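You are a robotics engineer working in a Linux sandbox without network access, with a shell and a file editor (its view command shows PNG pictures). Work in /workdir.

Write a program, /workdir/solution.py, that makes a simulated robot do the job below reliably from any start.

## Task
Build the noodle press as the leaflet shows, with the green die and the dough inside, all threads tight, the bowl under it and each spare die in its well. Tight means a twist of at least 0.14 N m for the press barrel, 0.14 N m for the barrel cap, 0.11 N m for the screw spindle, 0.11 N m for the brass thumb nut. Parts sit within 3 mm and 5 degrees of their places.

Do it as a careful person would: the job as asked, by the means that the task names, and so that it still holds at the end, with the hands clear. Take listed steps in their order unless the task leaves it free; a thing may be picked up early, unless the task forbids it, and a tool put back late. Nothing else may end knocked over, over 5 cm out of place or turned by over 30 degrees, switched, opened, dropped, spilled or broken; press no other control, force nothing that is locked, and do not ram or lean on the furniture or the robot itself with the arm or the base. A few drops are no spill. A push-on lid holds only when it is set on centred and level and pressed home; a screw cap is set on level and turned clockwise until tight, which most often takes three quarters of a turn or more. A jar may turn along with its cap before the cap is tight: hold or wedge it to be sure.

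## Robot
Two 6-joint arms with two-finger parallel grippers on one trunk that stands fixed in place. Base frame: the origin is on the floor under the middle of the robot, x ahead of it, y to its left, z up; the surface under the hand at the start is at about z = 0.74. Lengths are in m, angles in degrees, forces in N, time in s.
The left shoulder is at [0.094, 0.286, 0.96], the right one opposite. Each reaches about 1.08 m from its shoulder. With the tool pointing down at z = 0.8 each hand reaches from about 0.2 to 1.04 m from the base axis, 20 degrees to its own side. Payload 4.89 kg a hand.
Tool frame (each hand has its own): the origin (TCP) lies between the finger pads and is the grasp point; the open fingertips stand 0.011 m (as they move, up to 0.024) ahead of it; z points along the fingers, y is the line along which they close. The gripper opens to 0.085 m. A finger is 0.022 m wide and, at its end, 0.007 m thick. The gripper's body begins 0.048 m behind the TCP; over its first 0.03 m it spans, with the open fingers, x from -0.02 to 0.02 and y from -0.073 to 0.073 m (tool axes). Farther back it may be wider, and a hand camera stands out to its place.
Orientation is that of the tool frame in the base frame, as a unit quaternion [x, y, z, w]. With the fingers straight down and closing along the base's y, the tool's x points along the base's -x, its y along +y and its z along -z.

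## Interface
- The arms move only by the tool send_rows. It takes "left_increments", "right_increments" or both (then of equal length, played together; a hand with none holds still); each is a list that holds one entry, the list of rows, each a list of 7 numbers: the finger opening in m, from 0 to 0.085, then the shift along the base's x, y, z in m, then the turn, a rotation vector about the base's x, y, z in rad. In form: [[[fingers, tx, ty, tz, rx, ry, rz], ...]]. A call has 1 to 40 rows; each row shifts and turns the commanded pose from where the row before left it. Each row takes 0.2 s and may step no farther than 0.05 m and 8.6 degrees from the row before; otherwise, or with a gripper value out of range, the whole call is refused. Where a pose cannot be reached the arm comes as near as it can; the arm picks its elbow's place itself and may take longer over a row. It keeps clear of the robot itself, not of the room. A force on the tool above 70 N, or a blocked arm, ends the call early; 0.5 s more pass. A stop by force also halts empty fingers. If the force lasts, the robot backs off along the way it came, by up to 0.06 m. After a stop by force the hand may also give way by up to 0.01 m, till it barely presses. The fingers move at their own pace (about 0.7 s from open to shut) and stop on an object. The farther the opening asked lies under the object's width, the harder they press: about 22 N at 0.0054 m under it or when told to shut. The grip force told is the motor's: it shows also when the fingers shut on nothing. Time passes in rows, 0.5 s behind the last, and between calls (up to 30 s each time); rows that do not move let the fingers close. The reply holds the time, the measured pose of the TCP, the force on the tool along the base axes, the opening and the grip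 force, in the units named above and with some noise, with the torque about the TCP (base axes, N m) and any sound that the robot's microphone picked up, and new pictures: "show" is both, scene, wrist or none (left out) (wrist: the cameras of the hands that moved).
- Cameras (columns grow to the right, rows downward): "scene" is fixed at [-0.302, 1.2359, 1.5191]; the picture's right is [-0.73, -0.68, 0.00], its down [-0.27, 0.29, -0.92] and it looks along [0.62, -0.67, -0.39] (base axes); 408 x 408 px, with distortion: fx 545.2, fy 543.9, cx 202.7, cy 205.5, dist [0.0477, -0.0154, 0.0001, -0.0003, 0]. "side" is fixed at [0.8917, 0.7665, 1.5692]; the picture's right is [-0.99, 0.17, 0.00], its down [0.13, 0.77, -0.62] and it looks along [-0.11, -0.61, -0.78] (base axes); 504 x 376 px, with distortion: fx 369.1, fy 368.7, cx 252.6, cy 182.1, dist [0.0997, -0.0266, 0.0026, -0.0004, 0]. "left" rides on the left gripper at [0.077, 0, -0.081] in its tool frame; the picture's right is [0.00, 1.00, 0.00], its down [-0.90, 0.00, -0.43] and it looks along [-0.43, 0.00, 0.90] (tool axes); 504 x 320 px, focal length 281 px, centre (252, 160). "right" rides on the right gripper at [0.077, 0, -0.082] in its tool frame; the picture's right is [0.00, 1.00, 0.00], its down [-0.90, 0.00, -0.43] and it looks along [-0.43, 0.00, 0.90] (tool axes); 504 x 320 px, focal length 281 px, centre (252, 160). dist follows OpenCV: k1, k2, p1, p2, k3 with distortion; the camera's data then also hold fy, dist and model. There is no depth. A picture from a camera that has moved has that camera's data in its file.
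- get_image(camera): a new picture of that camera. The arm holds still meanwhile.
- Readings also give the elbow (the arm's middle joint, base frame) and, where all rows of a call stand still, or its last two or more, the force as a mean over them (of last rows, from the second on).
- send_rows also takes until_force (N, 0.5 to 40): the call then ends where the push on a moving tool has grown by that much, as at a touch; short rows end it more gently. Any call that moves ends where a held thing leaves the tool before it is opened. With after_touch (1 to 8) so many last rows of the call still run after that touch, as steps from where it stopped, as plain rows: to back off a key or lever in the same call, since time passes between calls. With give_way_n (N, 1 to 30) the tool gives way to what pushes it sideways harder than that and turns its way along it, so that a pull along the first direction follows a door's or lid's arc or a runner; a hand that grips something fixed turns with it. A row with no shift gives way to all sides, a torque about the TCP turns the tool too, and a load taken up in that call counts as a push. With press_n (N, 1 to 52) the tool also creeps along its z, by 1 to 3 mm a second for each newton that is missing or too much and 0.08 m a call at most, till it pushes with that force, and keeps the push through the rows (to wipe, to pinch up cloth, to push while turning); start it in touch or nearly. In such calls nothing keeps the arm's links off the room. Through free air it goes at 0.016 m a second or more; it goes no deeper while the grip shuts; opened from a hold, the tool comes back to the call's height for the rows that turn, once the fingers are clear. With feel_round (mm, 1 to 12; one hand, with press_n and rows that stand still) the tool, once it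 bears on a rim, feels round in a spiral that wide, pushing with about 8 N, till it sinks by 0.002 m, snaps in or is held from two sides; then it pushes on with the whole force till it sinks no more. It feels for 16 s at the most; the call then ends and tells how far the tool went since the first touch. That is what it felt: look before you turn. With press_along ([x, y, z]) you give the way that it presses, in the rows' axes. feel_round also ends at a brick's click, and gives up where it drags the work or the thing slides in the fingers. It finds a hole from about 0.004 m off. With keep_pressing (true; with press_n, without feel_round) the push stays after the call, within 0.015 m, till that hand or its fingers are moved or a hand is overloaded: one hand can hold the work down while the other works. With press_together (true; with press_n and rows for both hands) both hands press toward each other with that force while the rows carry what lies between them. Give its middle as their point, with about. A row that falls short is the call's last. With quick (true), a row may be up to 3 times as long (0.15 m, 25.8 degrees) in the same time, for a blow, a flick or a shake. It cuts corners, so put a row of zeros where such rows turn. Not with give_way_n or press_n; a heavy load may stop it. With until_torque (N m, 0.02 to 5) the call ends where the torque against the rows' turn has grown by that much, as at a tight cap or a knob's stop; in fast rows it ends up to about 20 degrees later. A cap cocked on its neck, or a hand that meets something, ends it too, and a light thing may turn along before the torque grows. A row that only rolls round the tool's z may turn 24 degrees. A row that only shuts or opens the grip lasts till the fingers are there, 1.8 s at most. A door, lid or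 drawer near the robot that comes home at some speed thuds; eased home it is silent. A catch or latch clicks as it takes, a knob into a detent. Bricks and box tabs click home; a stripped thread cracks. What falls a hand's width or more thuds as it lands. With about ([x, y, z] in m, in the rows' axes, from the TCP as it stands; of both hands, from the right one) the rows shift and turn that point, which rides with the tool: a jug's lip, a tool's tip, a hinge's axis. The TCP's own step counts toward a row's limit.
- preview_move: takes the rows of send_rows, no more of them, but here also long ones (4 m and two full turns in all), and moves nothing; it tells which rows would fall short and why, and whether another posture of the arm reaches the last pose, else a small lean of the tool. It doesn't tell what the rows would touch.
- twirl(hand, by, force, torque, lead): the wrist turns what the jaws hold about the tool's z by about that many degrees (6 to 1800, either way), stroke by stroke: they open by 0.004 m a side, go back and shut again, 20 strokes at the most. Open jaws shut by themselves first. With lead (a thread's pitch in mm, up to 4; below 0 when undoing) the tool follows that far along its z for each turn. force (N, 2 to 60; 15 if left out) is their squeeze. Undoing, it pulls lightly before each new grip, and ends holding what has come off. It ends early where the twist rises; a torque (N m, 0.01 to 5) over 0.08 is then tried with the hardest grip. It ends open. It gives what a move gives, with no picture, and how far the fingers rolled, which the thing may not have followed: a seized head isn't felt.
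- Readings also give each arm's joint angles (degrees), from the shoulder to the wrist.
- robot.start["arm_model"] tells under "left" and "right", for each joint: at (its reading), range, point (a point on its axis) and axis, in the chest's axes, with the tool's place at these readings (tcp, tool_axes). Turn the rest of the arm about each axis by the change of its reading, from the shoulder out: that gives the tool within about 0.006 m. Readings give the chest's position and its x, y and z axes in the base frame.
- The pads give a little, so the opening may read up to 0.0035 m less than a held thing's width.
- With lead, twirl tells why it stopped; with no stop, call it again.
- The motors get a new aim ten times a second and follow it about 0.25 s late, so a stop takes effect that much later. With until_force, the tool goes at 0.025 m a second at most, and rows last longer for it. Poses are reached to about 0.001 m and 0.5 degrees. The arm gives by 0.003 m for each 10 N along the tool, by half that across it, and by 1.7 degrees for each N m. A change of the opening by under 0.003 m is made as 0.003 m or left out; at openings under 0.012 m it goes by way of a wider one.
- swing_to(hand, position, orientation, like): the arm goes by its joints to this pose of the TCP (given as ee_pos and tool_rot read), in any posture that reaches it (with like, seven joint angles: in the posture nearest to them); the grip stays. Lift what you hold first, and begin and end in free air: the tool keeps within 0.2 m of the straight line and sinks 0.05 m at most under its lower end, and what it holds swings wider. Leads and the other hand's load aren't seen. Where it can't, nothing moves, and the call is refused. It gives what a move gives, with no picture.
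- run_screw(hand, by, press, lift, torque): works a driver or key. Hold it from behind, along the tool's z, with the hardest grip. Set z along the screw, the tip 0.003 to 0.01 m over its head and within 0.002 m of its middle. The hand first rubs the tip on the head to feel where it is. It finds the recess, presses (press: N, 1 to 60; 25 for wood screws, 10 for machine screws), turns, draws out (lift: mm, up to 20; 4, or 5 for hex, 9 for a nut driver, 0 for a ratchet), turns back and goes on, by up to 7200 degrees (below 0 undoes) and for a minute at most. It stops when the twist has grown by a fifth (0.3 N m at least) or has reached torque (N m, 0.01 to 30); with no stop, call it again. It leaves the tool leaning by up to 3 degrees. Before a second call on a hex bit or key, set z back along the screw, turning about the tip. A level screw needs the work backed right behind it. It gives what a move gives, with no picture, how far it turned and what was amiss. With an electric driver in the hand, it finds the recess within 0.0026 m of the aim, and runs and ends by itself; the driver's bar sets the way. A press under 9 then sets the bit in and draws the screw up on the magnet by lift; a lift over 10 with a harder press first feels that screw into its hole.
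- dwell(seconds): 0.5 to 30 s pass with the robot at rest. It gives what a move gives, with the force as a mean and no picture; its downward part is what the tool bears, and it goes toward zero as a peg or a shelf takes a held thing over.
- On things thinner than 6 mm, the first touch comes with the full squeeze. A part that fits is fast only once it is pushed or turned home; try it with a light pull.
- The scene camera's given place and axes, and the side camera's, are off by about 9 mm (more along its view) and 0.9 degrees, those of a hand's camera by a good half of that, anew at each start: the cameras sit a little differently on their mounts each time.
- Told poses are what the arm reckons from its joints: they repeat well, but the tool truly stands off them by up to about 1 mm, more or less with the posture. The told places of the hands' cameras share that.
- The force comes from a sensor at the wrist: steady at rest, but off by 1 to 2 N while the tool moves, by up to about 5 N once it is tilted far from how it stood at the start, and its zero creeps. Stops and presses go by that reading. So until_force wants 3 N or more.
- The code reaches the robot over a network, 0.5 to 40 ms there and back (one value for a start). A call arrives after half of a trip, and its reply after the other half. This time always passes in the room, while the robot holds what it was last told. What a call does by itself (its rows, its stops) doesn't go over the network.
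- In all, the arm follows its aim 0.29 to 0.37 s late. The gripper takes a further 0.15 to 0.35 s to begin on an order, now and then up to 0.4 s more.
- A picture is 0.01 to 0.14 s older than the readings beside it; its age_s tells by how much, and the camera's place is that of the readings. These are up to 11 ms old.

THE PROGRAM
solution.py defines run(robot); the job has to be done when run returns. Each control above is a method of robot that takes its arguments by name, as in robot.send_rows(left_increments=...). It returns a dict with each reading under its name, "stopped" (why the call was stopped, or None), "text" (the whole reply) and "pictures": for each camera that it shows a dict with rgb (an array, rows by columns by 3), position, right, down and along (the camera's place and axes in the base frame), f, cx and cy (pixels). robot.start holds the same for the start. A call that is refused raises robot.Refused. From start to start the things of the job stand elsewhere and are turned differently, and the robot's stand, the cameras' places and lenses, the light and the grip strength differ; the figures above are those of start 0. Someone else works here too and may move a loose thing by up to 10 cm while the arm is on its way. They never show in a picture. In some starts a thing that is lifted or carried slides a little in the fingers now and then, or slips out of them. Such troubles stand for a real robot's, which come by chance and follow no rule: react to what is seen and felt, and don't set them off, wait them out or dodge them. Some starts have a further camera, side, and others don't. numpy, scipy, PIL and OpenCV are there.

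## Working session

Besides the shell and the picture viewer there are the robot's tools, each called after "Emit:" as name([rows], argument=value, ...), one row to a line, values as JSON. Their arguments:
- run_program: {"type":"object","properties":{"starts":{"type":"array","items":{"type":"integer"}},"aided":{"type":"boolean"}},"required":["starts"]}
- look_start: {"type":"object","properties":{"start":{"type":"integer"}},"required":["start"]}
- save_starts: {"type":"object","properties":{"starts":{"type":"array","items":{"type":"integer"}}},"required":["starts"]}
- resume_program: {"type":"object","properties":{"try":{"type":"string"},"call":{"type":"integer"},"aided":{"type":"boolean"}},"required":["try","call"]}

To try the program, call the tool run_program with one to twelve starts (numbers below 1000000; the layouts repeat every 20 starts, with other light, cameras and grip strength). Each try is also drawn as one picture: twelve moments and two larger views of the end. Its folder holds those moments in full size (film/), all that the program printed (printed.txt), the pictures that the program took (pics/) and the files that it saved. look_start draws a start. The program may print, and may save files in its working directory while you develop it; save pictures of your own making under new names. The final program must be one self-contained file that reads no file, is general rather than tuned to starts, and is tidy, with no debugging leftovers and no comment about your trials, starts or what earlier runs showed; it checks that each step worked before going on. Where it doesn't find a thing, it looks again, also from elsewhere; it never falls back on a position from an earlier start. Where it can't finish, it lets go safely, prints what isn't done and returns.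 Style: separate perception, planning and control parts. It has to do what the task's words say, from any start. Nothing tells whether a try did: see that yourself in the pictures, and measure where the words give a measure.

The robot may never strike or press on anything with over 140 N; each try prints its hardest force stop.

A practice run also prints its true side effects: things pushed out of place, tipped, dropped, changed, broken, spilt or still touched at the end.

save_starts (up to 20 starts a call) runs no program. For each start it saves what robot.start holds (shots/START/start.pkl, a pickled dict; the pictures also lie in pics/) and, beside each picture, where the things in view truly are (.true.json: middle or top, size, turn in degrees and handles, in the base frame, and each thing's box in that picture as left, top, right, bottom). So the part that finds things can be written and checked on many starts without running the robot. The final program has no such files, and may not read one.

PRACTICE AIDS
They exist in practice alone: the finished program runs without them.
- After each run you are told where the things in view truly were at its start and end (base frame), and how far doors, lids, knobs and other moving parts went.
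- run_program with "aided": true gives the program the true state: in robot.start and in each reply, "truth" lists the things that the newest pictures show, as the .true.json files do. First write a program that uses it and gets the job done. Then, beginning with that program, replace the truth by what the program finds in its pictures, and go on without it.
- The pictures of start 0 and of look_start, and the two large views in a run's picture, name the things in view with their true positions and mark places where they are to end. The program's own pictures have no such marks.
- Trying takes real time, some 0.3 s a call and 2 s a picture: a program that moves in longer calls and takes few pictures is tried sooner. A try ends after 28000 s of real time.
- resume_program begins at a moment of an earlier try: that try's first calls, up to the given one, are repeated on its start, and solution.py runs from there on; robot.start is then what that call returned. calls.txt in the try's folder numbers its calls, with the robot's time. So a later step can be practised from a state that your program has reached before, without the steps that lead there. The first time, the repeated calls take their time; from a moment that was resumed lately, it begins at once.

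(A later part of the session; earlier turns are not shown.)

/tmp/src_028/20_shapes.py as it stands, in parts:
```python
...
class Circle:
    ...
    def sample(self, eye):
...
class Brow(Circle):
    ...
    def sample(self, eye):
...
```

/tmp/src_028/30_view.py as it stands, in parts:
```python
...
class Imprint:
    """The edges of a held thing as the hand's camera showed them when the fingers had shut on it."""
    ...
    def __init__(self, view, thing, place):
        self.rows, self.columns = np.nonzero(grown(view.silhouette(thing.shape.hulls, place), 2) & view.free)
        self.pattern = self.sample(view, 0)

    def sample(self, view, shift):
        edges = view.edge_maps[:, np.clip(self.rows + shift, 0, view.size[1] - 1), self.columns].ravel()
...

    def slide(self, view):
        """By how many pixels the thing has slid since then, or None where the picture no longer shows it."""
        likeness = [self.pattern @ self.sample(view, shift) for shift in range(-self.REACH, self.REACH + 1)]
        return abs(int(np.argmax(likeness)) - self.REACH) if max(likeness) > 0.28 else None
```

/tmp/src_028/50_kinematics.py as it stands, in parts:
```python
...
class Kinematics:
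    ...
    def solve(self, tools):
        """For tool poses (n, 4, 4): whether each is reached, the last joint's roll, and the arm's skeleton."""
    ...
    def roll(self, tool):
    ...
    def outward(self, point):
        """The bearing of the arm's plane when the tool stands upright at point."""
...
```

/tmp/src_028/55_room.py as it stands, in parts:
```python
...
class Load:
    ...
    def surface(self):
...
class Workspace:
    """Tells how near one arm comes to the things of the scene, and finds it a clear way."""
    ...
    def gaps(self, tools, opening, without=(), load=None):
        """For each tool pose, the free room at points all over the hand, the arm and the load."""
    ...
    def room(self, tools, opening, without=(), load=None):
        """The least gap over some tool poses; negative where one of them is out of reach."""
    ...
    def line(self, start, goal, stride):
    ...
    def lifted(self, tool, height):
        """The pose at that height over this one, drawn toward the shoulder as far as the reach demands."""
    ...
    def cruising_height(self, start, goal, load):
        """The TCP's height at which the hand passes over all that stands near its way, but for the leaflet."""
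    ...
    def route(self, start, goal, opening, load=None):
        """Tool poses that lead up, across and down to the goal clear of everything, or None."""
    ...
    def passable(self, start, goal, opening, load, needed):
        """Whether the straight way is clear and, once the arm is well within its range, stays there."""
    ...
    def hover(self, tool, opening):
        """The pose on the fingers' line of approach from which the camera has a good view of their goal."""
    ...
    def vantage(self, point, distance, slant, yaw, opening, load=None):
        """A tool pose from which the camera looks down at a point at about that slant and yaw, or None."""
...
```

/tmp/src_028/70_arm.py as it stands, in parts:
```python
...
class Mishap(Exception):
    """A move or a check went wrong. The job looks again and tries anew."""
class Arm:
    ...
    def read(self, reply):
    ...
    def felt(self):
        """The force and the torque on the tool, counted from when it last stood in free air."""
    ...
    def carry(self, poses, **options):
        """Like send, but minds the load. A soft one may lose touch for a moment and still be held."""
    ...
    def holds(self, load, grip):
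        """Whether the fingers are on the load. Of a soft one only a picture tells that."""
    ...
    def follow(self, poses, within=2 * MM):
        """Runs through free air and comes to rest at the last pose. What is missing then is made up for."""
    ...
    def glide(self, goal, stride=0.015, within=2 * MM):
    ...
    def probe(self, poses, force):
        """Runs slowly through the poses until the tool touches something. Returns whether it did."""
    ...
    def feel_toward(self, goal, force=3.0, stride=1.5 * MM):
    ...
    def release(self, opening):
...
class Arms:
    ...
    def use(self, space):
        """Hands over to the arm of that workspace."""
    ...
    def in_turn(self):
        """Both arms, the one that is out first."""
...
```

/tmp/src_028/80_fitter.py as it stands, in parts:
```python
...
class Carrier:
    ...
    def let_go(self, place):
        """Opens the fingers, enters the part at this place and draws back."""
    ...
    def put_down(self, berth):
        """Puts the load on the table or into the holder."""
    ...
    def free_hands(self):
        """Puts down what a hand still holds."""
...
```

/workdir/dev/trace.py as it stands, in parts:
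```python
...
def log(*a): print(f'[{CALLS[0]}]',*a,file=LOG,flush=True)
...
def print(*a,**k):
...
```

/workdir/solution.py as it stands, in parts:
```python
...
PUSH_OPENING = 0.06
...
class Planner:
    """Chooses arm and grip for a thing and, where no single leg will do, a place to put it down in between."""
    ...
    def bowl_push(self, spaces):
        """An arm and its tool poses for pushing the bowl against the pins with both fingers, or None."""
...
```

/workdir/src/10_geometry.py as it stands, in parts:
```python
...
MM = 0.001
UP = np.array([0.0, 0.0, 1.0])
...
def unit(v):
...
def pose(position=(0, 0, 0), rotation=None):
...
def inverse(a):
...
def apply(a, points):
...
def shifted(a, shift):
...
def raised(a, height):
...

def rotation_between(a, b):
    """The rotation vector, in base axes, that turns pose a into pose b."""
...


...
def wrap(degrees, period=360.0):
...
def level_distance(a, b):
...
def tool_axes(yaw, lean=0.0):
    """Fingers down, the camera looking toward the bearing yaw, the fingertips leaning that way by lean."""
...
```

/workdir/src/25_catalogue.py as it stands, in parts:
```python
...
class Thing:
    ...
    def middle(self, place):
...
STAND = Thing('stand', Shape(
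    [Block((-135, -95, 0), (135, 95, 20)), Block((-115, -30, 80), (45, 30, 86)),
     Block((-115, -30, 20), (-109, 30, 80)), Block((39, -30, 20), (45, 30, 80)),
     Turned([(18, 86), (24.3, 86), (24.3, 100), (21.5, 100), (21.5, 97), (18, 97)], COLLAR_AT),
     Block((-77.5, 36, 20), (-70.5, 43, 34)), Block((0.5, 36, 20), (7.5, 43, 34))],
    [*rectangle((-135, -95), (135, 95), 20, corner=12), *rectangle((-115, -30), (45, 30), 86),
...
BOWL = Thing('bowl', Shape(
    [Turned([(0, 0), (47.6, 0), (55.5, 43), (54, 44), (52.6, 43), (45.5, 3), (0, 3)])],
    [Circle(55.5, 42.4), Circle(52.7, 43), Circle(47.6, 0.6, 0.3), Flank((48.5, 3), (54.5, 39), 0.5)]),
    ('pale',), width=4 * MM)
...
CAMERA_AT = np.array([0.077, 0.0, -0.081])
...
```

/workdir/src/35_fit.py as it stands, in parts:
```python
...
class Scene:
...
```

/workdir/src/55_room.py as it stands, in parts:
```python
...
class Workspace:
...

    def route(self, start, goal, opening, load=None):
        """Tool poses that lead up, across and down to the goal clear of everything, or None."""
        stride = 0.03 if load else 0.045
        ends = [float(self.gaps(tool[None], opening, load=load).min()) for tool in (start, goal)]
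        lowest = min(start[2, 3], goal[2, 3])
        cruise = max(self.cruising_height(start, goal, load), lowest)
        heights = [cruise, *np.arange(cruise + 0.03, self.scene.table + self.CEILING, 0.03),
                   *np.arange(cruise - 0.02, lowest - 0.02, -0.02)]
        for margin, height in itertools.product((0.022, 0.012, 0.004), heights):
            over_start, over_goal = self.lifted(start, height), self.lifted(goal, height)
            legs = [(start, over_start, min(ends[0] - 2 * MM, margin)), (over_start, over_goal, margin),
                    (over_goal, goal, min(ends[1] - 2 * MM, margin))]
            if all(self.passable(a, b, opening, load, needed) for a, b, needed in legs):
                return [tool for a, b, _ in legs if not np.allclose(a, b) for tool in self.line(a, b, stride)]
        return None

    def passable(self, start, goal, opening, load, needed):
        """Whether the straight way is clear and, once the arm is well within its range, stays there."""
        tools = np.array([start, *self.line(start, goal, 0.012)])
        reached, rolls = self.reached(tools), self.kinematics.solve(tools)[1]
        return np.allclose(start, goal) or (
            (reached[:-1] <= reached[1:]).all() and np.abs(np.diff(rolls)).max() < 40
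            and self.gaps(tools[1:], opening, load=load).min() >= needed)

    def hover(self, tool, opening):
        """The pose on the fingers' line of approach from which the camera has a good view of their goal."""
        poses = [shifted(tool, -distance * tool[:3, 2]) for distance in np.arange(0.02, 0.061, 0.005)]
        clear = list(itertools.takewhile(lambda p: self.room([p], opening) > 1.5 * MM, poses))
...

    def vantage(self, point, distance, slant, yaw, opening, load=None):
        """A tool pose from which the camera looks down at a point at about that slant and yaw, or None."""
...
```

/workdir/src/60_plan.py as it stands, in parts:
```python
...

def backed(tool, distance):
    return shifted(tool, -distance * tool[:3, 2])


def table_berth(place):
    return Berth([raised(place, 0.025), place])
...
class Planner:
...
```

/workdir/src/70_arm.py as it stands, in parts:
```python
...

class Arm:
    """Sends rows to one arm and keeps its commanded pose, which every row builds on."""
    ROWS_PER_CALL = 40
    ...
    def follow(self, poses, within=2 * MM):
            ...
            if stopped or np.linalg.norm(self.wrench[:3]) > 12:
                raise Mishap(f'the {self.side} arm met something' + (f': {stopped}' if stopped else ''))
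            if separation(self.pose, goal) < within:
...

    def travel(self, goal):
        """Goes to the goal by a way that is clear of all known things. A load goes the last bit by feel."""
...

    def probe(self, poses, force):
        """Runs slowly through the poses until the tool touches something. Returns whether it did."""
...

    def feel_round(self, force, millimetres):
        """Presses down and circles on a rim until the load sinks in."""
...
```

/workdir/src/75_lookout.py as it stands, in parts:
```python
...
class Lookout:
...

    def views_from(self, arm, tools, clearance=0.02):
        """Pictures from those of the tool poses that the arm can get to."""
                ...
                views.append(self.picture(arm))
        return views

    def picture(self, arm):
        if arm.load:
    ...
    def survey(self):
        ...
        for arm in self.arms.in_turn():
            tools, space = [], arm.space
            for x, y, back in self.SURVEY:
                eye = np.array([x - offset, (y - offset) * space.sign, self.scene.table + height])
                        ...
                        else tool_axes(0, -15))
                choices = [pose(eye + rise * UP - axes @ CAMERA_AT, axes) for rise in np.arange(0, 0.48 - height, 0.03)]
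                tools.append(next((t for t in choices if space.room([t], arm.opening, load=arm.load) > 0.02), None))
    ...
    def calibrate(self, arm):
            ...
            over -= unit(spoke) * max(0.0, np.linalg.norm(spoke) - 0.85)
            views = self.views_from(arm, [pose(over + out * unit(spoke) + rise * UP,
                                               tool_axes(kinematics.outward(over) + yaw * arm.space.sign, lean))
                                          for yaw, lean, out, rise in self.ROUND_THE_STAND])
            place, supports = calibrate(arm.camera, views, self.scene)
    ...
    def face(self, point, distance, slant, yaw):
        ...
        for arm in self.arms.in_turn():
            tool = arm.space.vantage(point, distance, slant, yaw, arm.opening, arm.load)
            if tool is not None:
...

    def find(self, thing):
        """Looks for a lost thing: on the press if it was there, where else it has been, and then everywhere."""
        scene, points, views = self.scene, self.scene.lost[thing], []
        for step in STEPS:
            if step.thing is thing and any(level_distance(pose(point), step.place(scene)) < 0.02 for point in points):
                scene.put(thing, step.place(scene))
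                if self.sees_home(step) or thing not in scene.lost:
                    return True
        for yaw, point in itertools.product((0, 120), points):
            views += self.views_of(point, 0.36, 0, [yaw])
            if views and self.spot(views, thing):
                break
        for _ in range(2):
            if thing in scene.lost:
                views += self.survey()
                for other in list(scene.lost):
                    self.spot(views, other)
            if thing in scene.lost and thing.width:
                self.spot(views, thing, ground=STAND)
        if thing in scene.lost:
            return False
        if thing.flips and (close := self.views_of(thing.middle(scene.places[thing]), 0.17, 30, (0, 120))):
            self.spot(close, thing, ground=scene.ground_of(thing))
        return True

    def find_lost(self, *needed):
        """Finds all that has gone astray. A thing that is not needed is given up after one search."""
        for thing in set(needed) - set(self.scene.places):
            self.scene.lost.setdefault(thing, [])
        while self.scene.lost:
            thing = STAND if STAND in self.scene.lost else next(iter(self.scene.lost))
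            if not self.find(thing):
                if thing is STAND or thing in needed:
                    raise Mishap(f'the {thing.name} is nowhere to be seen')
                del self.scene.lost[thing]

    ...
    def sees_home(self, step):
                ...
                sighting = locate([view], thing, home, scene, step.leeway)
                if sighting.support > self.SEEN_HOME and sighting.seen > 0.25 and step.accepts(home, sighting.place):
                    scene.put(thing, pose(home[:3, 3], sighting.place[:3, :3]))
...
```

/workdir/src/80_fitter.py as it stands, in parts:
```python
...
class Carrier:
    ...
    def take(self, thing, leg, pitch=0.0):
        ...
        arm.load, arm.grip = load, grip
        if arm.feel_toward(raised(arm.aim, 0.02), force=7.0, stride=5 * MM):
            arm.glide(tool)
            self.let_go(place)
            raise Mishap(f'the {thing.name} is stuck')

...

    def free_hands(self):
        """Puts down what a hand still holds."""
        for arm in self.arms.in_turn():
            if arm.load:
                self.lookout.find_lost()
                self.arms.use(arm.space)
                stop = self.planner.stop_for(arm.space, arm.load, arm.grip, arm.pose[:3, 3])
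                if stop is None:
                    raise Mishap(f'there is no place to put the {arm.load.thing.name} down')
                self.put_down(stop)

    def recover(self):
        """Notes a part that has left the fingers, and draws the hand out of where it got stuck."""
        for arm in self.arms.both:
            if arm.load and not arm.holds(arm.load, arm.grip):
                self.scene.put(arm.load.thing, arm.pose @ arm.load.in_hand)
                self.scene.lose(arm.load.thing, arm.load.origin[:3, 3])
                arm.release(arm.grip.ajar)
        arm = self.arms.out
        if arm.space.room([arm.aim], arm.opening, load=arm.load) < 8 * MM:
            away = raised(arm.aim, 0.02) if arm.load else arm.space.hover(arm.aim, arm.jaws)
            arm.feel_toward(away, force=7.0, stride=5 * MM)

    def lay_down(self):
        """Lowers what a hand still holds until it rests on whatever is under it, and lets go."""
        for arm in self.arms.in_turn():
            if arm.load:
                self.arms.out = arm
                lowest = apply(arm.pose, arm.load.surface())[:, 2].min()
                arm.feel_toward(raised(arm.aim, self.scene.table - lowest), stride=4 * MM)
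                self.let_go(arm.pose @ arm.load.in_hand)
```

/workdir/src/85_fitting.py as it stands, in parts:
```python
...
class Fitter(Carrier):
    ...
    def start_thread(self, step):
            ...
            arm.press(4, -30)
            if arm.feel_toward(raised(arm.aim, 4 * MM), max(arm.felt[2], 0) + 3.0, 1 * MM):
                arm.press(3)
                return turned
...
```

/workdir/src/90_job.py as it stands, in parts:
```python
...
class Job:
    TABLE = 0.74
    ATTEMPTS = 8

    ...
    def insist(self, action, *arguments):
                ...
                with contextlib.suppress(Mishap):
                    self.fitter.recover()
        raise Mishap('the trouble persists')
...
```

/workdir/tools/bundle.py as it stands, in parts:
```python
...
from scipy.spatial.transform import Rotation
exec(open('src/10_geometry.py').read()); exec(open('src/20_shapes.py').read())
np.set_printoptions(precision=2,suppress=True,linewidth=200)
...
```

```bash
cd /workdir && grep -n "PRINT\|imprint" runs/030_start150/log.txt | sed -n 8,30p | cut -c1-70 | paste - - ; n=$(grep -m1 "no clear way" runs/030_start150/log.txt | sed 's/^\[\([0-9]*\)\].*/\1/'); python3 tools/brief.py runs/030_start150/log.txt $((n-8)) $((n+2)) | cut -c1-150 | head -30
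```

```text
380:[195]    imprint 5 L0 0.43	389:[199]    imprint 5 L0 0.41
428:[216]    imprint 0 L0 0.76	466:[233]    imprint 10 L0 0.12
467:[233] PRINT Trouble: the cap slid in the fingers	477:[237]    imprint 10 L0 0.17
506:[252]    imprint 3 L0 0.22	507:[252] PRINT Trouble: the cap slid in the fingers
517:[256]    imprint 3 L0 0.29	546:[271]    imprint 9 L0 0.12
547:[271] PRINT Trouble: the cap slid in the fingers	557:[275]    imprint 9 L0 0.16
586:[290]    imprint 0 L0 0.53	631:[314]    imprint 0 L0 0.36
661:[332]    imprint 0 L0 0.44	696:[352]    imprint 0 L0 0.66
743:[382]    imprint 0 L0 0.51	789:[403] PRINT Trouble: the left arm has no clear way
796:[404] PRINT Trouble: the left arm has no clear way	803:[405] PRINT Trouble: the left arm has no clear way
810:[406] PRINT Trouble: the left arm has no clear way	817:[407] PRINT Trouble: the left arm has no clear way
824:[408] PRINT Trouble: the left arm has no clear way	
[395] twirl left {'hand': 'left', 'by': 420, 'force': 20, 'lead': 1.3, 'torque': 0.26} 0 [698.1 43.1 290.8] F [-0.1 -0.3 0.1] open 38.4 0.1 the twist 
[396] left {} 7 [698. 43.1 350.5] F [ 0.3 0.3 -0.1] open 38.4 0.0
[396] >> sees_home thumb nut t=1681
[397] locate stand sup 0.66 seen 0.29 moved [0.1 0.4 0. ] 0.0° err[-1.1 -1. 0.3] tilt 0/0
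[397] locate thumb nut sup 0.71 seen 1.00 moved [0.1 0. 0.5] 0.0° err[-1.6 -1.3 0.8] tilt 0/0
[397] >> do orange die t=1682
[397] >> sees_home orange die t=1682
[398] locate stand sup 0.68 seen 0.32 moved [ 0.1 -0.1 0. ] 0.0° err[-1. -1. 0.3] tilt 0/0
[398] locate orange die sup 0.00 seen 0.00 moved [0. 0. 0.] 0.0° err[-1.1 -0.9 0.3] tilt 0/0
[399] left {} 19 [680.3 -90. 112.7] F [-0.2 0.3 0.2] open 38.4 0.1
[400] locate stand sup 0.64 seen 0.19 moved [-0.2 0.1 0. ] 0.1° err[-1.2 -0.9 0.3] tilt 0/0
[400] locate orange die sup 0.82 seen 0.85 moved [-1. 0. 0.] 0.0° err[-2.2 -0.7 0.3] tilt 0/0
[400] >> do blue die t=1688
[400] >> sees_home blue die t=1688
[401] locate stand sup 0.65 seen 0.21 moved [-0.1 0.1 0. ] 0.0° err[-1.3 -0.8 0.3] tilt 0/0
[401] locate blue die sup 0.77 seen 0.45 moved [-0.4 -0.6 0. ] 0.0° err[-2.4 -0.4 0.3] tilt 0/0
[401] >> do white die t=1689
[401] >> sees_home white die t=1689
[402] locate stand sup 0.66 seen 0.19 moved [-0. 0. 0.] 0.1° err[-1.3 -0.8 0.3] tilt 0/0
[402] locate white die sup 0.74 seen 0.87 moved [-0. -0.5 0. ] 0.0° err[-1.8 -0.9 0.4] tilt 0/0
[402] >> do bowl t=1690
[402] >> sees_home bowl t=1690
[403] locate stand sup 0.67 seen 0.22 moved [ 0.1 -0. 0. ] 0.0° err[-1.2 -0.8 0.4] tilt 0/0
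[403] locate bowl sup 0.80 seen 0.24 moved [-0.2 -0.6 -0. ] 0.0° err[-2. -0.9 0.3] tilt 0/0
[403] PRINT Trouble: the left arm has no clear way
[403] >> recover t=1697
[403] >> do bowl t=1697
[403] >> sees_home bowl t=1697
[404] locate stand sup 0.65 seen 0.22 moved [-0. 0. 0.] 0.0° err[-1.2 -0.8 0.4] tilt 0/0
[404] locate bowl sup 0.79 seen 0.24 moved [-0.2 -0.6 -0. ] 0.0° err[-2. -0.9 0.4] tilt 0/0
```

```bash
cd /workdir && cat > tools/imprints.py <<'EOF'
exec(open('/workdir/tools/rec.py').read())
def pairs(d):
    R=records(d); base=None
    for i,r in enumerate(R):
        if r['load'] is None: 
            if i+1<len(R) and R[i+1]['load']: base=r
            continue
        if base is not None and base['side']==r['side']: yield base,r
def local(r,name):
    t=r['truth'].get(name)
    return None if t is None else apply(inverse(r['tool']),np.array(t['centre']))*1e3
out=[]
for d in sys.argv[2:]:
    for a,b in pairs(d):
        name,ih=b['load']; thing=THINGS[name]; la,lb=local(a,name),local(b,name)
        if la is None or lb is None: continue
        va,vb=view_of(a),view_of(b); place=a['tool']@ih
        im=Imprint(va,thing,place); L=np.array([im.pattern@im.sample(vb,s) for s in range(-40,41)])
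        out.append(dict(run=d[-12:],call=b['call'],name=name,d=lb-la,L=L,rot=np.degrees(np.linalg.norm(rotation_between(a['tool'],b['tool'])))))
pickle.dump(out,open(sys.argv[1],'wb'))
EOF
(python3 tools/imprints.py /tmp/i1.pkl runs/028_start14? & python3 tools/imprints.py /tmp/i2.pkl runs/030_start1??; wait); cat > /tmp/a.py <<'EOF'
import pickle,numpy as np
np.set_printoptions(precision=1,suppress=True)
O=pickle.load(open('/tmp/i1.pkl','rb'))+pickle.load(open('/tmp/i2.pkl','rb')); print(len(O))
import collections; lo=collections.defaultdict(list)
for o in O:
    L=o['L']; k=L.argmax()-40; true=np.linalg.norm(o['d'])
    if true>1.8 or abs(k)>=2 or L.max()<.3: print(o['run'],o['call'],o['name'],o['d'],'k',k,f"Lmax {L.max():.2f} L0 {L[39:42].max():.2f} rot {o['rot']:.0f}")
    else: lo[o['name']].append(L.max())
for n,v in lo.items(): print(n,len(v),np.round(np.percentile(v,[0,10,50]),2).tolist())
EOF
python3 /tmp/a.py
```

```text
376
028_start143 174 barrel [-2.   0.3  0.8] k 3 Lmax 0.44 L0 0.40 rot 137
028_start143 279 spindle [ 0.8 -0.8  3.5] k -6 Lmax 0.59 L0 0.31 rot 1
028_start143 283 spindle [ 0.6 -0.7  3.1] k -6 Lmax 0.63 L0 0.33 rot 0
028_start147 120 bowl [-0.4 -0.   8.5] k -8 Lmax 0.48 L0 0.37 rot 1
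028_start147 124 bowl [-0.  -0.6  9.1] k -8 Lmax 0.42 L0 0.29 rot 1
030_start150 195 dough [0.  0.3 2.6] k -5 Lmax 0.62 L0 0.48 rot 4
030_start150 199 dough [0.1 0.2 2.6] k -5 Lmax 0.64 L0 0.46 rot 7
030_start150 202 dough [-0.2 -0.1  2.7] k -5 Lmax 0.53 L0 0.42 rot 7
030_start150 233 cap [-1.2 -1.6  5.5] k -10 Lmax 0.44 L0 0.13 rot 96
030_start150 237 cap [-1.  -1.2  5.9] k -10 Lmax 0.51 L0 0.18 rot 90
030_start150 252 cap [-1.5 -1.2  1. ] k -3 Lmax 0.49 L0 0.33 rot 97
030_start150 256 cap [-0.7 -0.7  1.7] k -3 Lmax 0.59 L0 0.40 rot 90
030_start150 271 cap [-0.7 -0.9  4.3] k -9 Lmax 0.43 L0 0.12 rot 97
030_start150 275 cap [-0.5 -0.9  4.3] k -9 Lmax 0.50 L0 0.16 rot 90
030_start150 290 cap [-1.5 -1.2 -0.2] k 0 Lmax 0.53 L0 0.53 rot 96
030_start151 146 green die [ 0.5 -0.6  3.1] k -4 Lmax 0.66 L0 0.27 rot 5
030_start151 150 green die [ 0.5 -0.4  3.6] k -4 Lmax 0.65 L0 0.26 rot 0
030_start151 197 barrel [-0.8 -1.2  1.4] k -3 Lmax 0.53 L0 0.49 rot 95
030_start151 201 barrel [-0.1 -0.6  1.9] k -4 Lmax 0.53 L0 0.46 rot 90
030_start152 255 spindle [ 0.3  0.1 -0.2] k -1 Lmax 0.26 L0 0.26 rot 110
030_start152 274 spindle [-0.2 -0.8 -0.6] k 0 Lmax 0.23 L0 0.23 rot 116
030_start152 293 spindle [ 0.5 -0.4  0.6] k 0 Lmax 0.23 L0 0.23 rot 116
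030_start152 312 spindle [ 0.2 -0.3 -0.3] k 0 Lmax 0.21 L0 0.21 rot 116
030_start152 331 spindle [ 0.1 -0.8 -0.6] k 0 Lmax 0.23 L0 0.23 rot 116
030_start152 350 spindle [-0.7 -0.1  0.4] k 0 Lmax 0.23 L0 0.23 rot 115
030_start152 369 spindle [0.4 0.2 0. ] k 0 Lmax 0.24 L0 0.24 rot 115
030_start152 388 spindle [-0.2 -0.  -0.5] k 0 Lmax 0.24 L0 0.24 rot 116
030_start156 199 dough [ 0.5 -0.1  1.6] k -2 Lmax 0.60 L0 0.59 rot 1
030_start156 202 dough [0.8 0.3 1.5] k -2 Lmax 0.54 L0 0.54 rot 1
030_start160 190 barrel [1.1 0.2 1.1] k -4 Lmax 0.54 L0 0.47 rot 103
030_start161 158 barrel [-2.4  0.4  0.3] k 0 Lmax 0.62 L0 0.62 rot 101
030_start161 260 spindle [1.2 0.1 2.5] k 1 Lmax 0.36 L0 0.36 rot 85
030_start161 262 spindle [0.8 0.9 2.7] k 0 Lmax 0.36 L0 0.36 rot 86
030_start161 282 spindle [ 0.2 -0.3  1.9] k -4 Lmax 0.40 L0 0.25 rot 96
030_start161 286 spindle [-0.4  0.4  2.2] k -4 Lmax 0.45 L0 0.29 rot 90
030_start161 288 spindle [-0.5  0.6  2.6] k -4 Lmax 0.46 L0 0.28 rot 94
orange die 22 [0.68, 0.8, 0.83]
blue die 22 [0.85, 0.87, 0.91]
white die 22 [0.75, 0.83, 0.88]
bowl 23 [0.72, 0.75, 0.79]
green die 26 [0.8, 0.82, 0.87]
barrel 43 [0.37, 0.45, 0.63]
dough 42 [0.47, 0.56, 0.67]
piston 46 [0.56, 0.61, 0.71]
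cap 20 [0.48, 0.53, 0.71]
spindle 44 [0.33, 0.39, 0.64]
wheel 14 [0.56, 0.59, 0.65]
thumb nut 16 [0.51, 0.56, 0.73]
```

```bash
cd /workdir && cat tools/layouts.py | head -30; cat > /tmp/b.py <<'EOF'
exec(open('/workdir/tools/layouts.py').read()); exec(open('/workdir/tools/rec.py').read())
R=records('/workdir/runs/030_start150'); r=at(R,403); sc=scene_of(r); sp=Workspace('left',KIN['left'],sc)
start=r['tool']; print('start room',sp.room([start],.0384), 'roll',sp.kinematics.roll(start))
goal=sp.vantage(BOWL.middle(sc.places[BOWL]),.19,20,0,.0384); print(goal,sp.room([goal],.0384),sp.kinematics.roll(goal))
for h in np.arange(.9,1.15,.03):
    a,b=sp.lifted(start,h),sp.lifted(goal,h)
    print(round(h,2),[round(sp.room([p,*sp.line(p,q,.012)],.0384)*1e3) for p,q in ((start,a),(a,b),(b,goal))])
EOF
python3 /tmp/b.py
```

```text
exec(open('/workdir/tools/data.py').read())
def layout(i):
    T={}
    for f in glob.glob(f'/workdir/shots/{i}/pics/*.true.json'):
        d=json.load(open(f)); d=d if isinstance(d,list) else d.get('things',d)
        for t in d: T.setdefault(NAMES[t['name']],t)
    scene=Scene(.74)
    for th,t in T.items():
        c=np.array(t['centre'])
        if th is LEAFLET: P=pose([*c[:2],.74],turn('z',t['yaw']))@pose([0,-.0965,0])
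        elif th in(BARREL,SPINDLE):
            R=turn('z',t['yaw'])@turn('y',t['tilt']); P=pose(c-R[:,2]*th.height/2,R)
        else: P=pose([*c[:2],.74],turn('z',t['yaw']))
        scene.places[th]=P
    return scene,T
MODEL=pickle.load(open('/workdir/shots/10/start.pkl','rb'))['arm_model']
KIN={k:Kinematics(MODEL[k],np.array([0,0,.96])) for k in('left','right')}
if __name__=='__main__' and len(sys.argv)>1 and sys.argv[1]=='show':
    for i in range(20):
        sc,T=layout(i); c=sc.on_stand(COLLAR_AT,0)[:3,3]; f=sc.on_stand((-35,-108),0)[:3,3]
        print(i,len(T),'stand',sc.places[STAND][:2,3],round(T[STAND]['yaw']),'collar',[round(float(np.linalg.norm((c-k.base)[:2])),3) for k in KIN.values()],'front',[round(float(np.linalg.norm((f-k.base)[:2])),3) for k in KIN.values()],'missing',[t.name for t in NAMES.values() if t not in T])
    print({k:v for k,v in T[BARREL].items()})
start room 0.025354248661618815 roll -0.13686410224432397Traceback (most recent call last):
  File "/tmp/b.py", line 4, in <module>
    goal=sp.vantage(BOWL.middle(sc.places[BOWL]),.19,20,0,.0384); print(goal,sp.room([goal],.0384),sp.kinematics.roll(goal))
                                                                             ~~~~~~~^^^^^^^^^^^^^^
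  File "/workdir/src/55_room.py", line 97, in room
    return float(self.gaps(tools, opening, without, load).min()) if self.reached(tools).all() else -1.0
                                                                    ~~~~~~~~~~~~^^^^^^^
  File "/workdir/src/55_room.py", line 80, in reached
    return self.kinematics.solve(tools)[0] & (self.sign * tools[:, 1, 3] > -0.3)
           ~~~~~~~~~~~~~~~~~~~~~^^^^^^^
  File "/workdir/src/50_kinematics.py", line 23, in solve
    fingers = tools[:, :3, 2]
              ~~~~~^^^^^^^^^^
IndexError: too many indices for array: array is 1-dimensional, but 3 were indexed
```

```bash
cd /workdir && cat > /tmp/b.py <<'EOF'
exec(open('/workdir/tools/layouts.py').read()); exec(open('/workdir/tools/rec.py').read())
R=records('/workdir/runs/030_start150'); r=at(R,403); sc=scene_of(r); sp=Workspace('left',KIN['left'],sc)
start=r['tool']; print('start room',sp.room([start],.0384), 'roll',sp.kinematics.roll(start),start)
goal=pose([0.35, 0.55, .74 + 0.3], tool_axes(0))
print('cruise',sp.cruising_height(start,goal,None))
for h in np.arange(.9,1.25,.03):
    a,b=sp.lifted(start,h),sp.lifted(goal,h)
    print(round(h,2),a[:3,3],[round(sp.room([p,*sp.line(p,q,.012)],.0384)*1e3) for p,q in ((start,a),(a,b),(b,goal))])
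EOF
python3 /tmp/b.py
```

```text
start room 0.025354248661618815 roll -0.13686410224432397 [[-0.862  0.499 -0.085  0.68 ]
 [ 0.497  0.867  0.047 -0.09 ]
 [ 0.097 -0.001 -0.995  0.853]
 [ 0.     0.     0.     1.   ]]
cruise 1.0683269851951172
0.9 [ 0.68 -0.09  0.9 ] [17, -17, 50]
0.93 [ 0.68 -0.09  0.93] [15, -10, 50]
0.96 [ 0.68 -0.09  0.96] [15, -6, 50]
0.99 [ 0.68 -0.09  0.99] [15, 1, 50]
1.02 [ 0.68 -0.09  1.02] [15, 5, 50]
1.05 [ 0.68 -0.09  1.05] [15, 28, 50]
1.08 [ 0.68 -0.09  1.08] [15, 50, 50]
1.11 [ 0.669 -0.08   1.11 ] [11, 50, 50]
1.14 [ 0.657 -0.071  1.14 ] [9, 50, 50]
1.17 [ 0.646 -0.061  1.17 ] [7, 50, 50]
1.2 [ 0.622 -0.042  1.2  ] [3, 50, 50]
1.23 [ 0.611 -0.033  1.23 ] [2, 50, 50]
```

```bash
cd /workdir && cat >> /tmp/b.py <<'EOF'
print('route',sp.route(start,goal,.0384) is not None)
for r in R[-3:]: print(r['call'],r['side'],r['tool'][:3,3],r['opening'])
p=BOWL.middle(STEPS[3].place(sc)); print(p)
for side in KIN:
  s=Workspace(side,KIN[side],sc)
  for yaw in (0,120,-120):
    g=s.vantage(p,.19,20,yaw,.0384)
    print(side,yaw,g is not None and (g[:3,3],s.room([g],.0384),s.kinematics.roll(g), side=='left' and s.route(start,g,.0384) is not None))
EOF
python3 /tmp/b.py | tail -12; tail -22 runs/030_start150/log.txt | cut -c1-150
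```

```text
1.23 [ 0.611 -0.033  1.23 ] [2, 50, 50]
route True
408 left [ 0.68  -0.09   0.853] 0.0384
409 left [ 0.68  -0.09   0.853] 0.0384
410 left [ 0.68  -0.09   0.853] 0.0384
[0.697 0.044 0.782]
left 0 False
left 120 False
left -120 False
right 0 False
right 120 False
right -120 False
[408]    locate stand sup 0.67 seen 0.22 moved [-0.  0.  0.] 0.0° err[-1.3 -0.8  0.4] tilt 0/0
[408]    locate bowl sup 0.80 seen 0.24 moved [-0.1 -0.7 -0. ] 0.0° err[-2.  -0.9  0.4] tilt 0/0
[408] PRINT Trouble: the left arm has no clear way
[408] >> recover t=1751
[408] >> do bowl t=1751
[408] >> sees_home bowl t=1751
[409] pic left
[409]    locate stand sup 0.65 seen 0.22 moved [ 0. -0.  0.] 0.0° err[-1.3 -0.8  0.4] tilt 0/0
[409]    locate bowl sup 0.78 seen 0.24 moved [-0.1 -0.7 -0. ] 0.0° err[-2.  -0.9  0.4] tilt 0/0
[409] PRINT Trouble: the left arm has no clear way
[409] >> recover t=1762
[409] >> do bowl t=1762
[409] >> sees_home bowl t=1762
[410] pic left
[410]    locate stand sup 0.66 seen 0.22 moved [-0.  0.  0.] 0.0° err[-1.3 -0.8  0.4] tilt 0/0
[410]    locate bowl sup 0.79 seen 0.24 moved [-0.1 -0.6 -0. ] 0.0° err[-2.  -0.9  0.4] tilt 0/0
[410] PRINT Trouble: the left arm has no clear way
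[410] >> recover t=1774
[410] PRINT Giving up: the trouble persists
[411] send_rows left {} 30 [350.1 550.  300.4] F [-0.1  0.2  0. ] open 60.4 0.0 
[411]    miss [0.1 0.  0.4] 0.3° n1
[411] PRINT Not done: bowl
```

```bash
cd /workdir && cat > tools/ed.py <<'EOF'
def sub(f,a,b):
    f='/workdir/src/'+f; s=open(f).read(); assert s.count(a)==1,(f,s.count(a),a); open(f,'w').write(s.replace(a,b))
def between(f,a,b,new):
    f='/workdir/src/'+f; s=open(f).read(); i=s.index(a); j=s.index(b,i+1) if b else len(s); open(f,'w').write(s[:i]+new+s[j:])
EOF
python3 - <<'EOF'
exec(open('/workdir/tools/ed.py').read())
# imprint
between('30_view.py','    def slide(self, view):',None,'''    def slide(self, view):
        """By how many pixels the thing has slid since then, or None where the picture no longer shows it."""
        likeness = [self.pattern @ self.sample(view, shift) for shift in range(-self.REACH, self.REACH + 1)]
        return abs(int(np.argmax(likeness)) - self.REACH) if max(likeness) > self.least_likeness else None


''')
sub('30_view.py',"""        self.pattern = self.sample(view, 0)
""","""        self.pattern = self.sample(view, 0)
        self.least_likeness = 0.28 if thing.squash else 0.1     # metal mirrors other things as it is turned
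""")
# routes and vantages
between('55_room.py','    def route(','    def passable(','''    def route(self, start, goal, opening, load=None):
        """Tool poses that lead up, across and down to the goal clear of everything, or None."""
        lowest = min(start[2, 3], goal[2, 3])
        cruise = max(self.cruising_height(start, goal, load), lowest)
        heights = [cruise, *np.arange(cruise + 0.03, self.scene.table + self.CEILING, 0.03),
                   *np.arange(cruise - 0.02, lowest - 0.02, -0.02)]
        for backs, margin, height in itertools.product(([0.0], [0.0, 0.04, 0.09]), (0.022, 0.012, 0.004), heights):
            up = self.ascent(start, height, backs, opening, load, margin)
            down = up and self.ascent(goal, height, backs, opening, load, margin)
            if down and self.passable(up[-1], down[-1], opening, load, margin):
                corners = up + down[::-1]
                return [tool for a, b in zip(corners, corners[1:]) if not np.allclose(a, b)
                        for tool in self.line(a, b, 0.03 if load else 0.045)]
        return None

    def ascent(self, tool, height, backs, opening, load, margin):
        """The corners of a clear way up to a height, which first backs off along the fingers if need be; or None."""
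        needed = min(float(self.gaps(tool[None], opening, load=load).min()) - 2 * MM, margin)
        for away in (backed(tool, distance) for distance in backs):
            corners = [tool, away, self.lifted(away, height)]
            if all(self.passable(a, b, opening, load, needed) for a, b in zip(corners, corners[1:])):
                return corners
        return None

''')
between('55_room.py','    def passable(','    def hover(','''    def passable(self, start, goal, opening, load, needed):
        """Whether the straight way is clear and, once the arm is well within its range, stays there."""
        if np.allclose(start, goal):
            return True
        tools = np.array([start, *self.line(start, goal, 0.012)])
        reached, rolls = self.reached(tools), self.kinematics.solve(tools)[1]
        return ((reached[:-1] <= reached[1:]).all() and np.abs(np.diff(rolls)).max() < 40
                and self.gaps(tools[1:], opening, load=load).min() >= needed)

''')
sub('55_room.py',"poses = [shifted(tool, -distance * tool[:3, 2]) for","poses = [backed(tool, distance) for")
between('55_room.py','    def vantage(',None,'''    def vantages(self, point, distance, slant, yaw):
        """Tool poses from which the camera looks down at a point, beginning at that distance, slant and yaw."""
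        for farther, more, turned in itertools.product((1, 1.4), (0, 12, 25, -12), (0, 45, -45, 90, -90, 135, -135)):
            axes = tool_axes(self.kinematics.outward(point) + wrap(yaw + turned), slant + more - 25.5)
            yield pose(point - axes @ (CAMERA_AT + farther * distance * CAMERA_ALONG), axes)


''')
sub('60_plan.py','''def backed(tool, distance):
    return shifted(tool, -distance * tool[:3, 2])


''','')
sub('10_geometry.py','''def rotation_between(''','''def backed(tool, distance):
    return shifted(tool, -distance * tool[:3, 2])


def rotation_between(''')
# arm
sub('70_arm.py','''class Arm:
''','''class Collision(Mishap):
    """An arm met something where the way should have been clear."""


class Arm:
''')
sub('70_arm.py',"raise Mishap(f'the {self.side} arm met something' + (f': {stopped}' if stopped else ''))","raise Collision(f'the {self.side} arm met something')")
between('70_arm.py','    def travel(','    def probe(','''    def route_to(self, goal):
        return self.space.route(self.aim, goal, self.grip.width if self.load else max(self.opening, self.jaws), self.load)

    def can_stand_at(self, tool):
        """Whether the hand has ample room at this pose, and a way to get there."""
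        return self.space.room([tool], self.opening, load=self.load) > 0.022 and self.route_to(tool) is not None

    def travel(self, goal):
        """Goes to the goal by a way that is clear of all known things. A load goes the last bit by feel."""
        route = self.route_to(goal)
        if route is None:
            raise Mishap(f'the {self.side} arm has no clear way')
        if self.load and len(route) > 2:
            self.follow(route[:-2], within=0.01)
            if self.probe(route[-2:], 8.0):
                raise Collision(f'the {self.load.thing.name} met something on its way')
            route = []
        self.follow(route or [goal])

''')
sub('70_arm.py','''    def feel_round(''','''    def lifts(self, height, force=7.0):
        """Pulls gently upward. Returns whether the tool came up; if it is held back, it lets up again."""
        start = self.pose
        held_back = self.feel_toward(raised(self.aim, height), force, height / 4)
        if not held_back and self.pose[2, 3] - start[2, 3] > height / 3:
            return True
        self.carry([start])
        return False

    def feel_round(''')
# lookout
between('75_lookout.py','    def views_from(','    def picture(','''    def views_from(self, arm, choices):
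        """One picture from each list of tool poses, taken at the first pose that the arm can get to."""
        self.arms.use(arm.space)
        views = []
        for tools in choices:
            tool = next(filter(arm.can_stand_at, tools), None)
            if tool is not None:
                arm.travel(tool)
                views.append(self.picture(arm))
        return views

''')
sub('75_lookout.py',"""            tools, space = [], arm.space
""","""            choices, space = [], arm.space
""")
between('75_lookout.py',"                choices = [pose(eye","        return views",'''                choices.append([pose(eye + rise * UP - axes @ CAMERA_AT, axes)
                                for rise in np.arange(0, 0.48 - height, 0.03)])
            views += self.views_from(arm, choices)
''')
sub('75_lookout.py',"""            views = self.views_from(arm, [pose(over + out * unit(spoke) + rise * UP,
                                               tool_axes(kinematics.outward(over) + yaw * arm.space.sign, lean))
""","""            views = self.views_from(arm, [[pose(over + out * unit(spoke) + rise * UP,
                                                tool_axes(kinematics.outward(over) + yaw * arm.space.sign, lean))]
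""")
sub('75_lookout.py',"tool = arm.space.vantage(point, distance, slant, yaw, arm.opening, arm.load)","tool = next(filter(arm.can_stand_at, arm.space.vantages(point, distance, slant, yaw)), None)")
between('75_lookout.py','    def find(self','    def find_lost(','''    def find(self, thing):
        """Looks for a lost thing: on the press if it was there, where else it has been, and then everywhere."""
        scene, points, views = self.scene, self.scene.lost[thing], []
        step = next((step for step in STEPS if step.thing not in scene.mounted), STEPS[-1])
        due = step.thing is thing
        was_there = due and any(level_distance(pose(point), step.place(scene)) < 0.02 for point in points)
        if was_there and self.finds_on_press(step):
            return True
        for yaw, point in itertools.product((0, 120), points):
            views += self.views_of(point, 0.36, 0, [yaw])
            if views and self.spot(views, thing):
                break
        for _ in range(2):
            if thing in scene.lost:
                views += self.survey()
                for other in list(scene.lost):
                    self.spot(views, other)
            if thing in scene.lost and thing.width:
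                self.spot(views, thing, ground=STAND)
        if thing in scene.lost:
            return due and self.finds_on_press(step)
        if thing.flips and (close := self.views_of(thing.middle(scene.places[thing]), 0.17, 30, (0, 120))):
            self.spot(close, thing, ground=scene.ground_of(thing))
        return True

    def finds_on_press(self, step):
        """Looks whether a lost part is in its place or just short of it."""
        points = self.scene.lost[step.thing]
        self.scene.put(step.thing, step.place(self.scene))
        if self.sees_home(step) or step.thing not in self.scene.lost:
            return True
        self.scene.lost[step.thing] = points
        return False

''')
sub('75_lookout.py',"sighting.seen > 0.25 and","sighting.seen > 0.2 and")
# carrier
sub('80_fitter.py',"""        if arm.feel_toward(raised(arm.aim, 0.02), force=7.0, stride=5 * MM):
            arm.glide(tool)
            self.let_go(place)
""","""        if not arm.lifts(0.02):
            self.let_go(place)
""")
between('80_fitter.py','    def free_hands(',None,'''    def free_hands(self):
        """Puts down what a hand still holds. What is stuck where it is stays there."""
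        for arm in self.arms.in_turn():
            if arm.load and arm.space.room([arm.aim], arm.opening, load=arm.load) < 8 * MM and not arm.lifts(0.02):
                self.lay_down()
            if arm.load:
                self.lookout.find_lost()
                self.arms.use(arm.space)
                stop = self.planner.stop_for(arm.space, arm.load, arm.grip, arm.pose[:3, 3])
                if stop is None:
                    raise Mishap(f'there is no place to put the {arm.load.thing.name} down')
                self.put_down(stop)

    def recover(self, mishap):
        """Notes a part that has left the fingers, draws an empty hand out, and doubts the stand after a collision."""
        for arm in self.arms.both:
            if arm.load and not arm.holds(arm.load, arm.grip):
                self.scene.put(arm.load.thing, arm.pose @ arm.load.in_hand)
                self.scene.lose(arm.load.thing, arm.load.origin[:3, 3])
                arm.release(arm.grip.ajar)
        if isinstance(mishap, Collision) and STAND in self.scene.places:
            self.scene.lose(STAND)
        arm = self.arms.out
        if not arm.load and (isinstance(mishap, Collision) or arm.space.room([arm.aim], arm.opening) < 8 * MM):
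            arm.feel_toward(arm.space.hover(arm.aim, arm.jaws), force=7.0, stride=5 * MM)

    def lay_down(self):
        """Lowers what a hand still holds until it rests on whatever is under it, and lets go."""
        for arm in self.arms.in_turn():
            if arm.load:
                self.arms.out = arm
                lowest = apply(arm.pose, arm.load.surface())[:, 2].min()
                arm.feel_toward(raised(arm.aim, self.scene.table - lowest), stride=4 * MM)
                self.let_go(arm.pose @ arm.load.in_hand)


''')
sub('85_fitting.py',"            if arm.feel_toward(raised(arm.aim, 4 * MM), max(arm.felt[2], 0) + 3.0, 1 * MM):\n","            if not arm.lifts(6 * MM, force=10.0):\n")
sub('90_job.py',"self.fitter.recover()","self.fitter.recover(mishap)")
sub('90_job.py',"ATTEMPTS = 8","ATTEMPTS = 12")
EOF
sed -n '/def lifts/,/def feel_round/p' src/70_arm.py
```

```text
    def lifts(self, height, force=7.0):
        """Pulls gently upward. Returns whether the tool came up; if it is held back, it lets up again."""
        start = self.pose
        held_back = self.feel_toward(raised(self.aim, height), force, height / 4)
        if not held_back and self.pose[2, 3] - start[2, 3] > height / 3:
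            return True
        self.carry([start])
        return False

    def feel_round(self, force, millimetres):
```

```bash
cd /workdir && sed -i 's/arm.lifts(6 \* MM, force=10.0)/arm.lifts(5 * MM, force=9.0)/' src/85_fitting.py && grep -h "search stand" runs/030_start1{57,58,59,60,61}/log.txt | cut -c1-110 | head -24; cat > tools/ends.py <<'EOF'
# usage: ends.py run-number : prints, per try, the program's messages
import sys,glob,re
for d in sorted(glob.glob(f'/workdir/runs/{sys.argv[1]}_*')):
    L=[l for l in open(d+'/log.txt') if 'PRINT' in l or 'INJECT' in l or 'Traceback' in l]
    print(d[-8:],' | '.join(re.sub(r'PRINT |Trouble: |the ','',l.strip())[:60] for l in L))
EOF
python3 build.py dev/trace.py && python3 -c "
import ast;ast.parse(open('/workdir/solution.py').read())" && timeout 300 python3 tools/plan.py 2 7 | cut -c1-200; cat > /tmp/b.py <<'EOF'
exec(open('/workdir/tools/layouts.py').read()); exec(open('/workdir/tools/rec.py').read())
R=records('/workdir/runs/030_start150'); r=at(R,403); sc=scene_of(r); start=r['tool']
p=BOWL.middle(STEPS[3].place(sc)); s=Workspace('left',KIN['left'],sc)
for yaw in (0,120,-120):
    t=time.time(); g=next((g for g in s.vantages(p,.19,20,yaw) if s.room([g],.0384)>.022 and s.route(start,g,.0384) is not None),None)
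    print(yaw,g is not None and g[:3,3],time.time()-t)
P=Planner(sc,[s,Workspace('right',KIN['right'],sc)]); sp,tools=P.bowl_push(P.spaces); t=time.time()
print(sp.side,sp.route(start,raised(tools[0],.03),PUSH_OPENING) is not None,time.time()-t)
EOF
python3 /tmp/b.py
```

```text
[28]    search stand score 0.78 [802.6  12.7 730.5] err[-0.4 -2.3 -9.5] tilt 0/0
[28]    search stand score 0.72 [762.7 -68.7 734.3] err[ 1.7  0.3 -5.7] tilt 0/0
[28]    search stand score 0.65 [738.9 -12.4 739.9] err[-3.1  4.6 -0.1] tilt 0/0
[44]    search stand score 0.69 [776.6  25.8 740.1] err[-5.4 -2.2  0.1] tilt 0/0
[28]    search stand score 0.74 [794.2  70.4 746.7] err[-1.8 -4.6  6.7] tilt 0/0
[28]    search stand score 0.75 [673.   65.1 738.3] err[-2.   6.1 -1.7] tilt 0/0
2 DRAG[-8.66  5.  ] ora:r0 blu:r0 whi:r0 bow:l9,y-25,push gre:r0,l0 bar:l45,l0 dou:l28,l0 pis:l0 cap:l0 spi:r54,l0 whe:r0,l0 thu:r0,l0 25s
7 ora:r0 blu:r0 whi:r0 bow:l9,y-25,push gre:r0 bar:l7,l32,l0 dou:l28,l0 pis:l0 cap:l0 spi:r40,r0 whe:r0 thu:r0 24s
0 False 0.2365131378173828
120 False 0.19681692123413086
-120 False 0.23252201080322266
left True 2.7308297157287598
```

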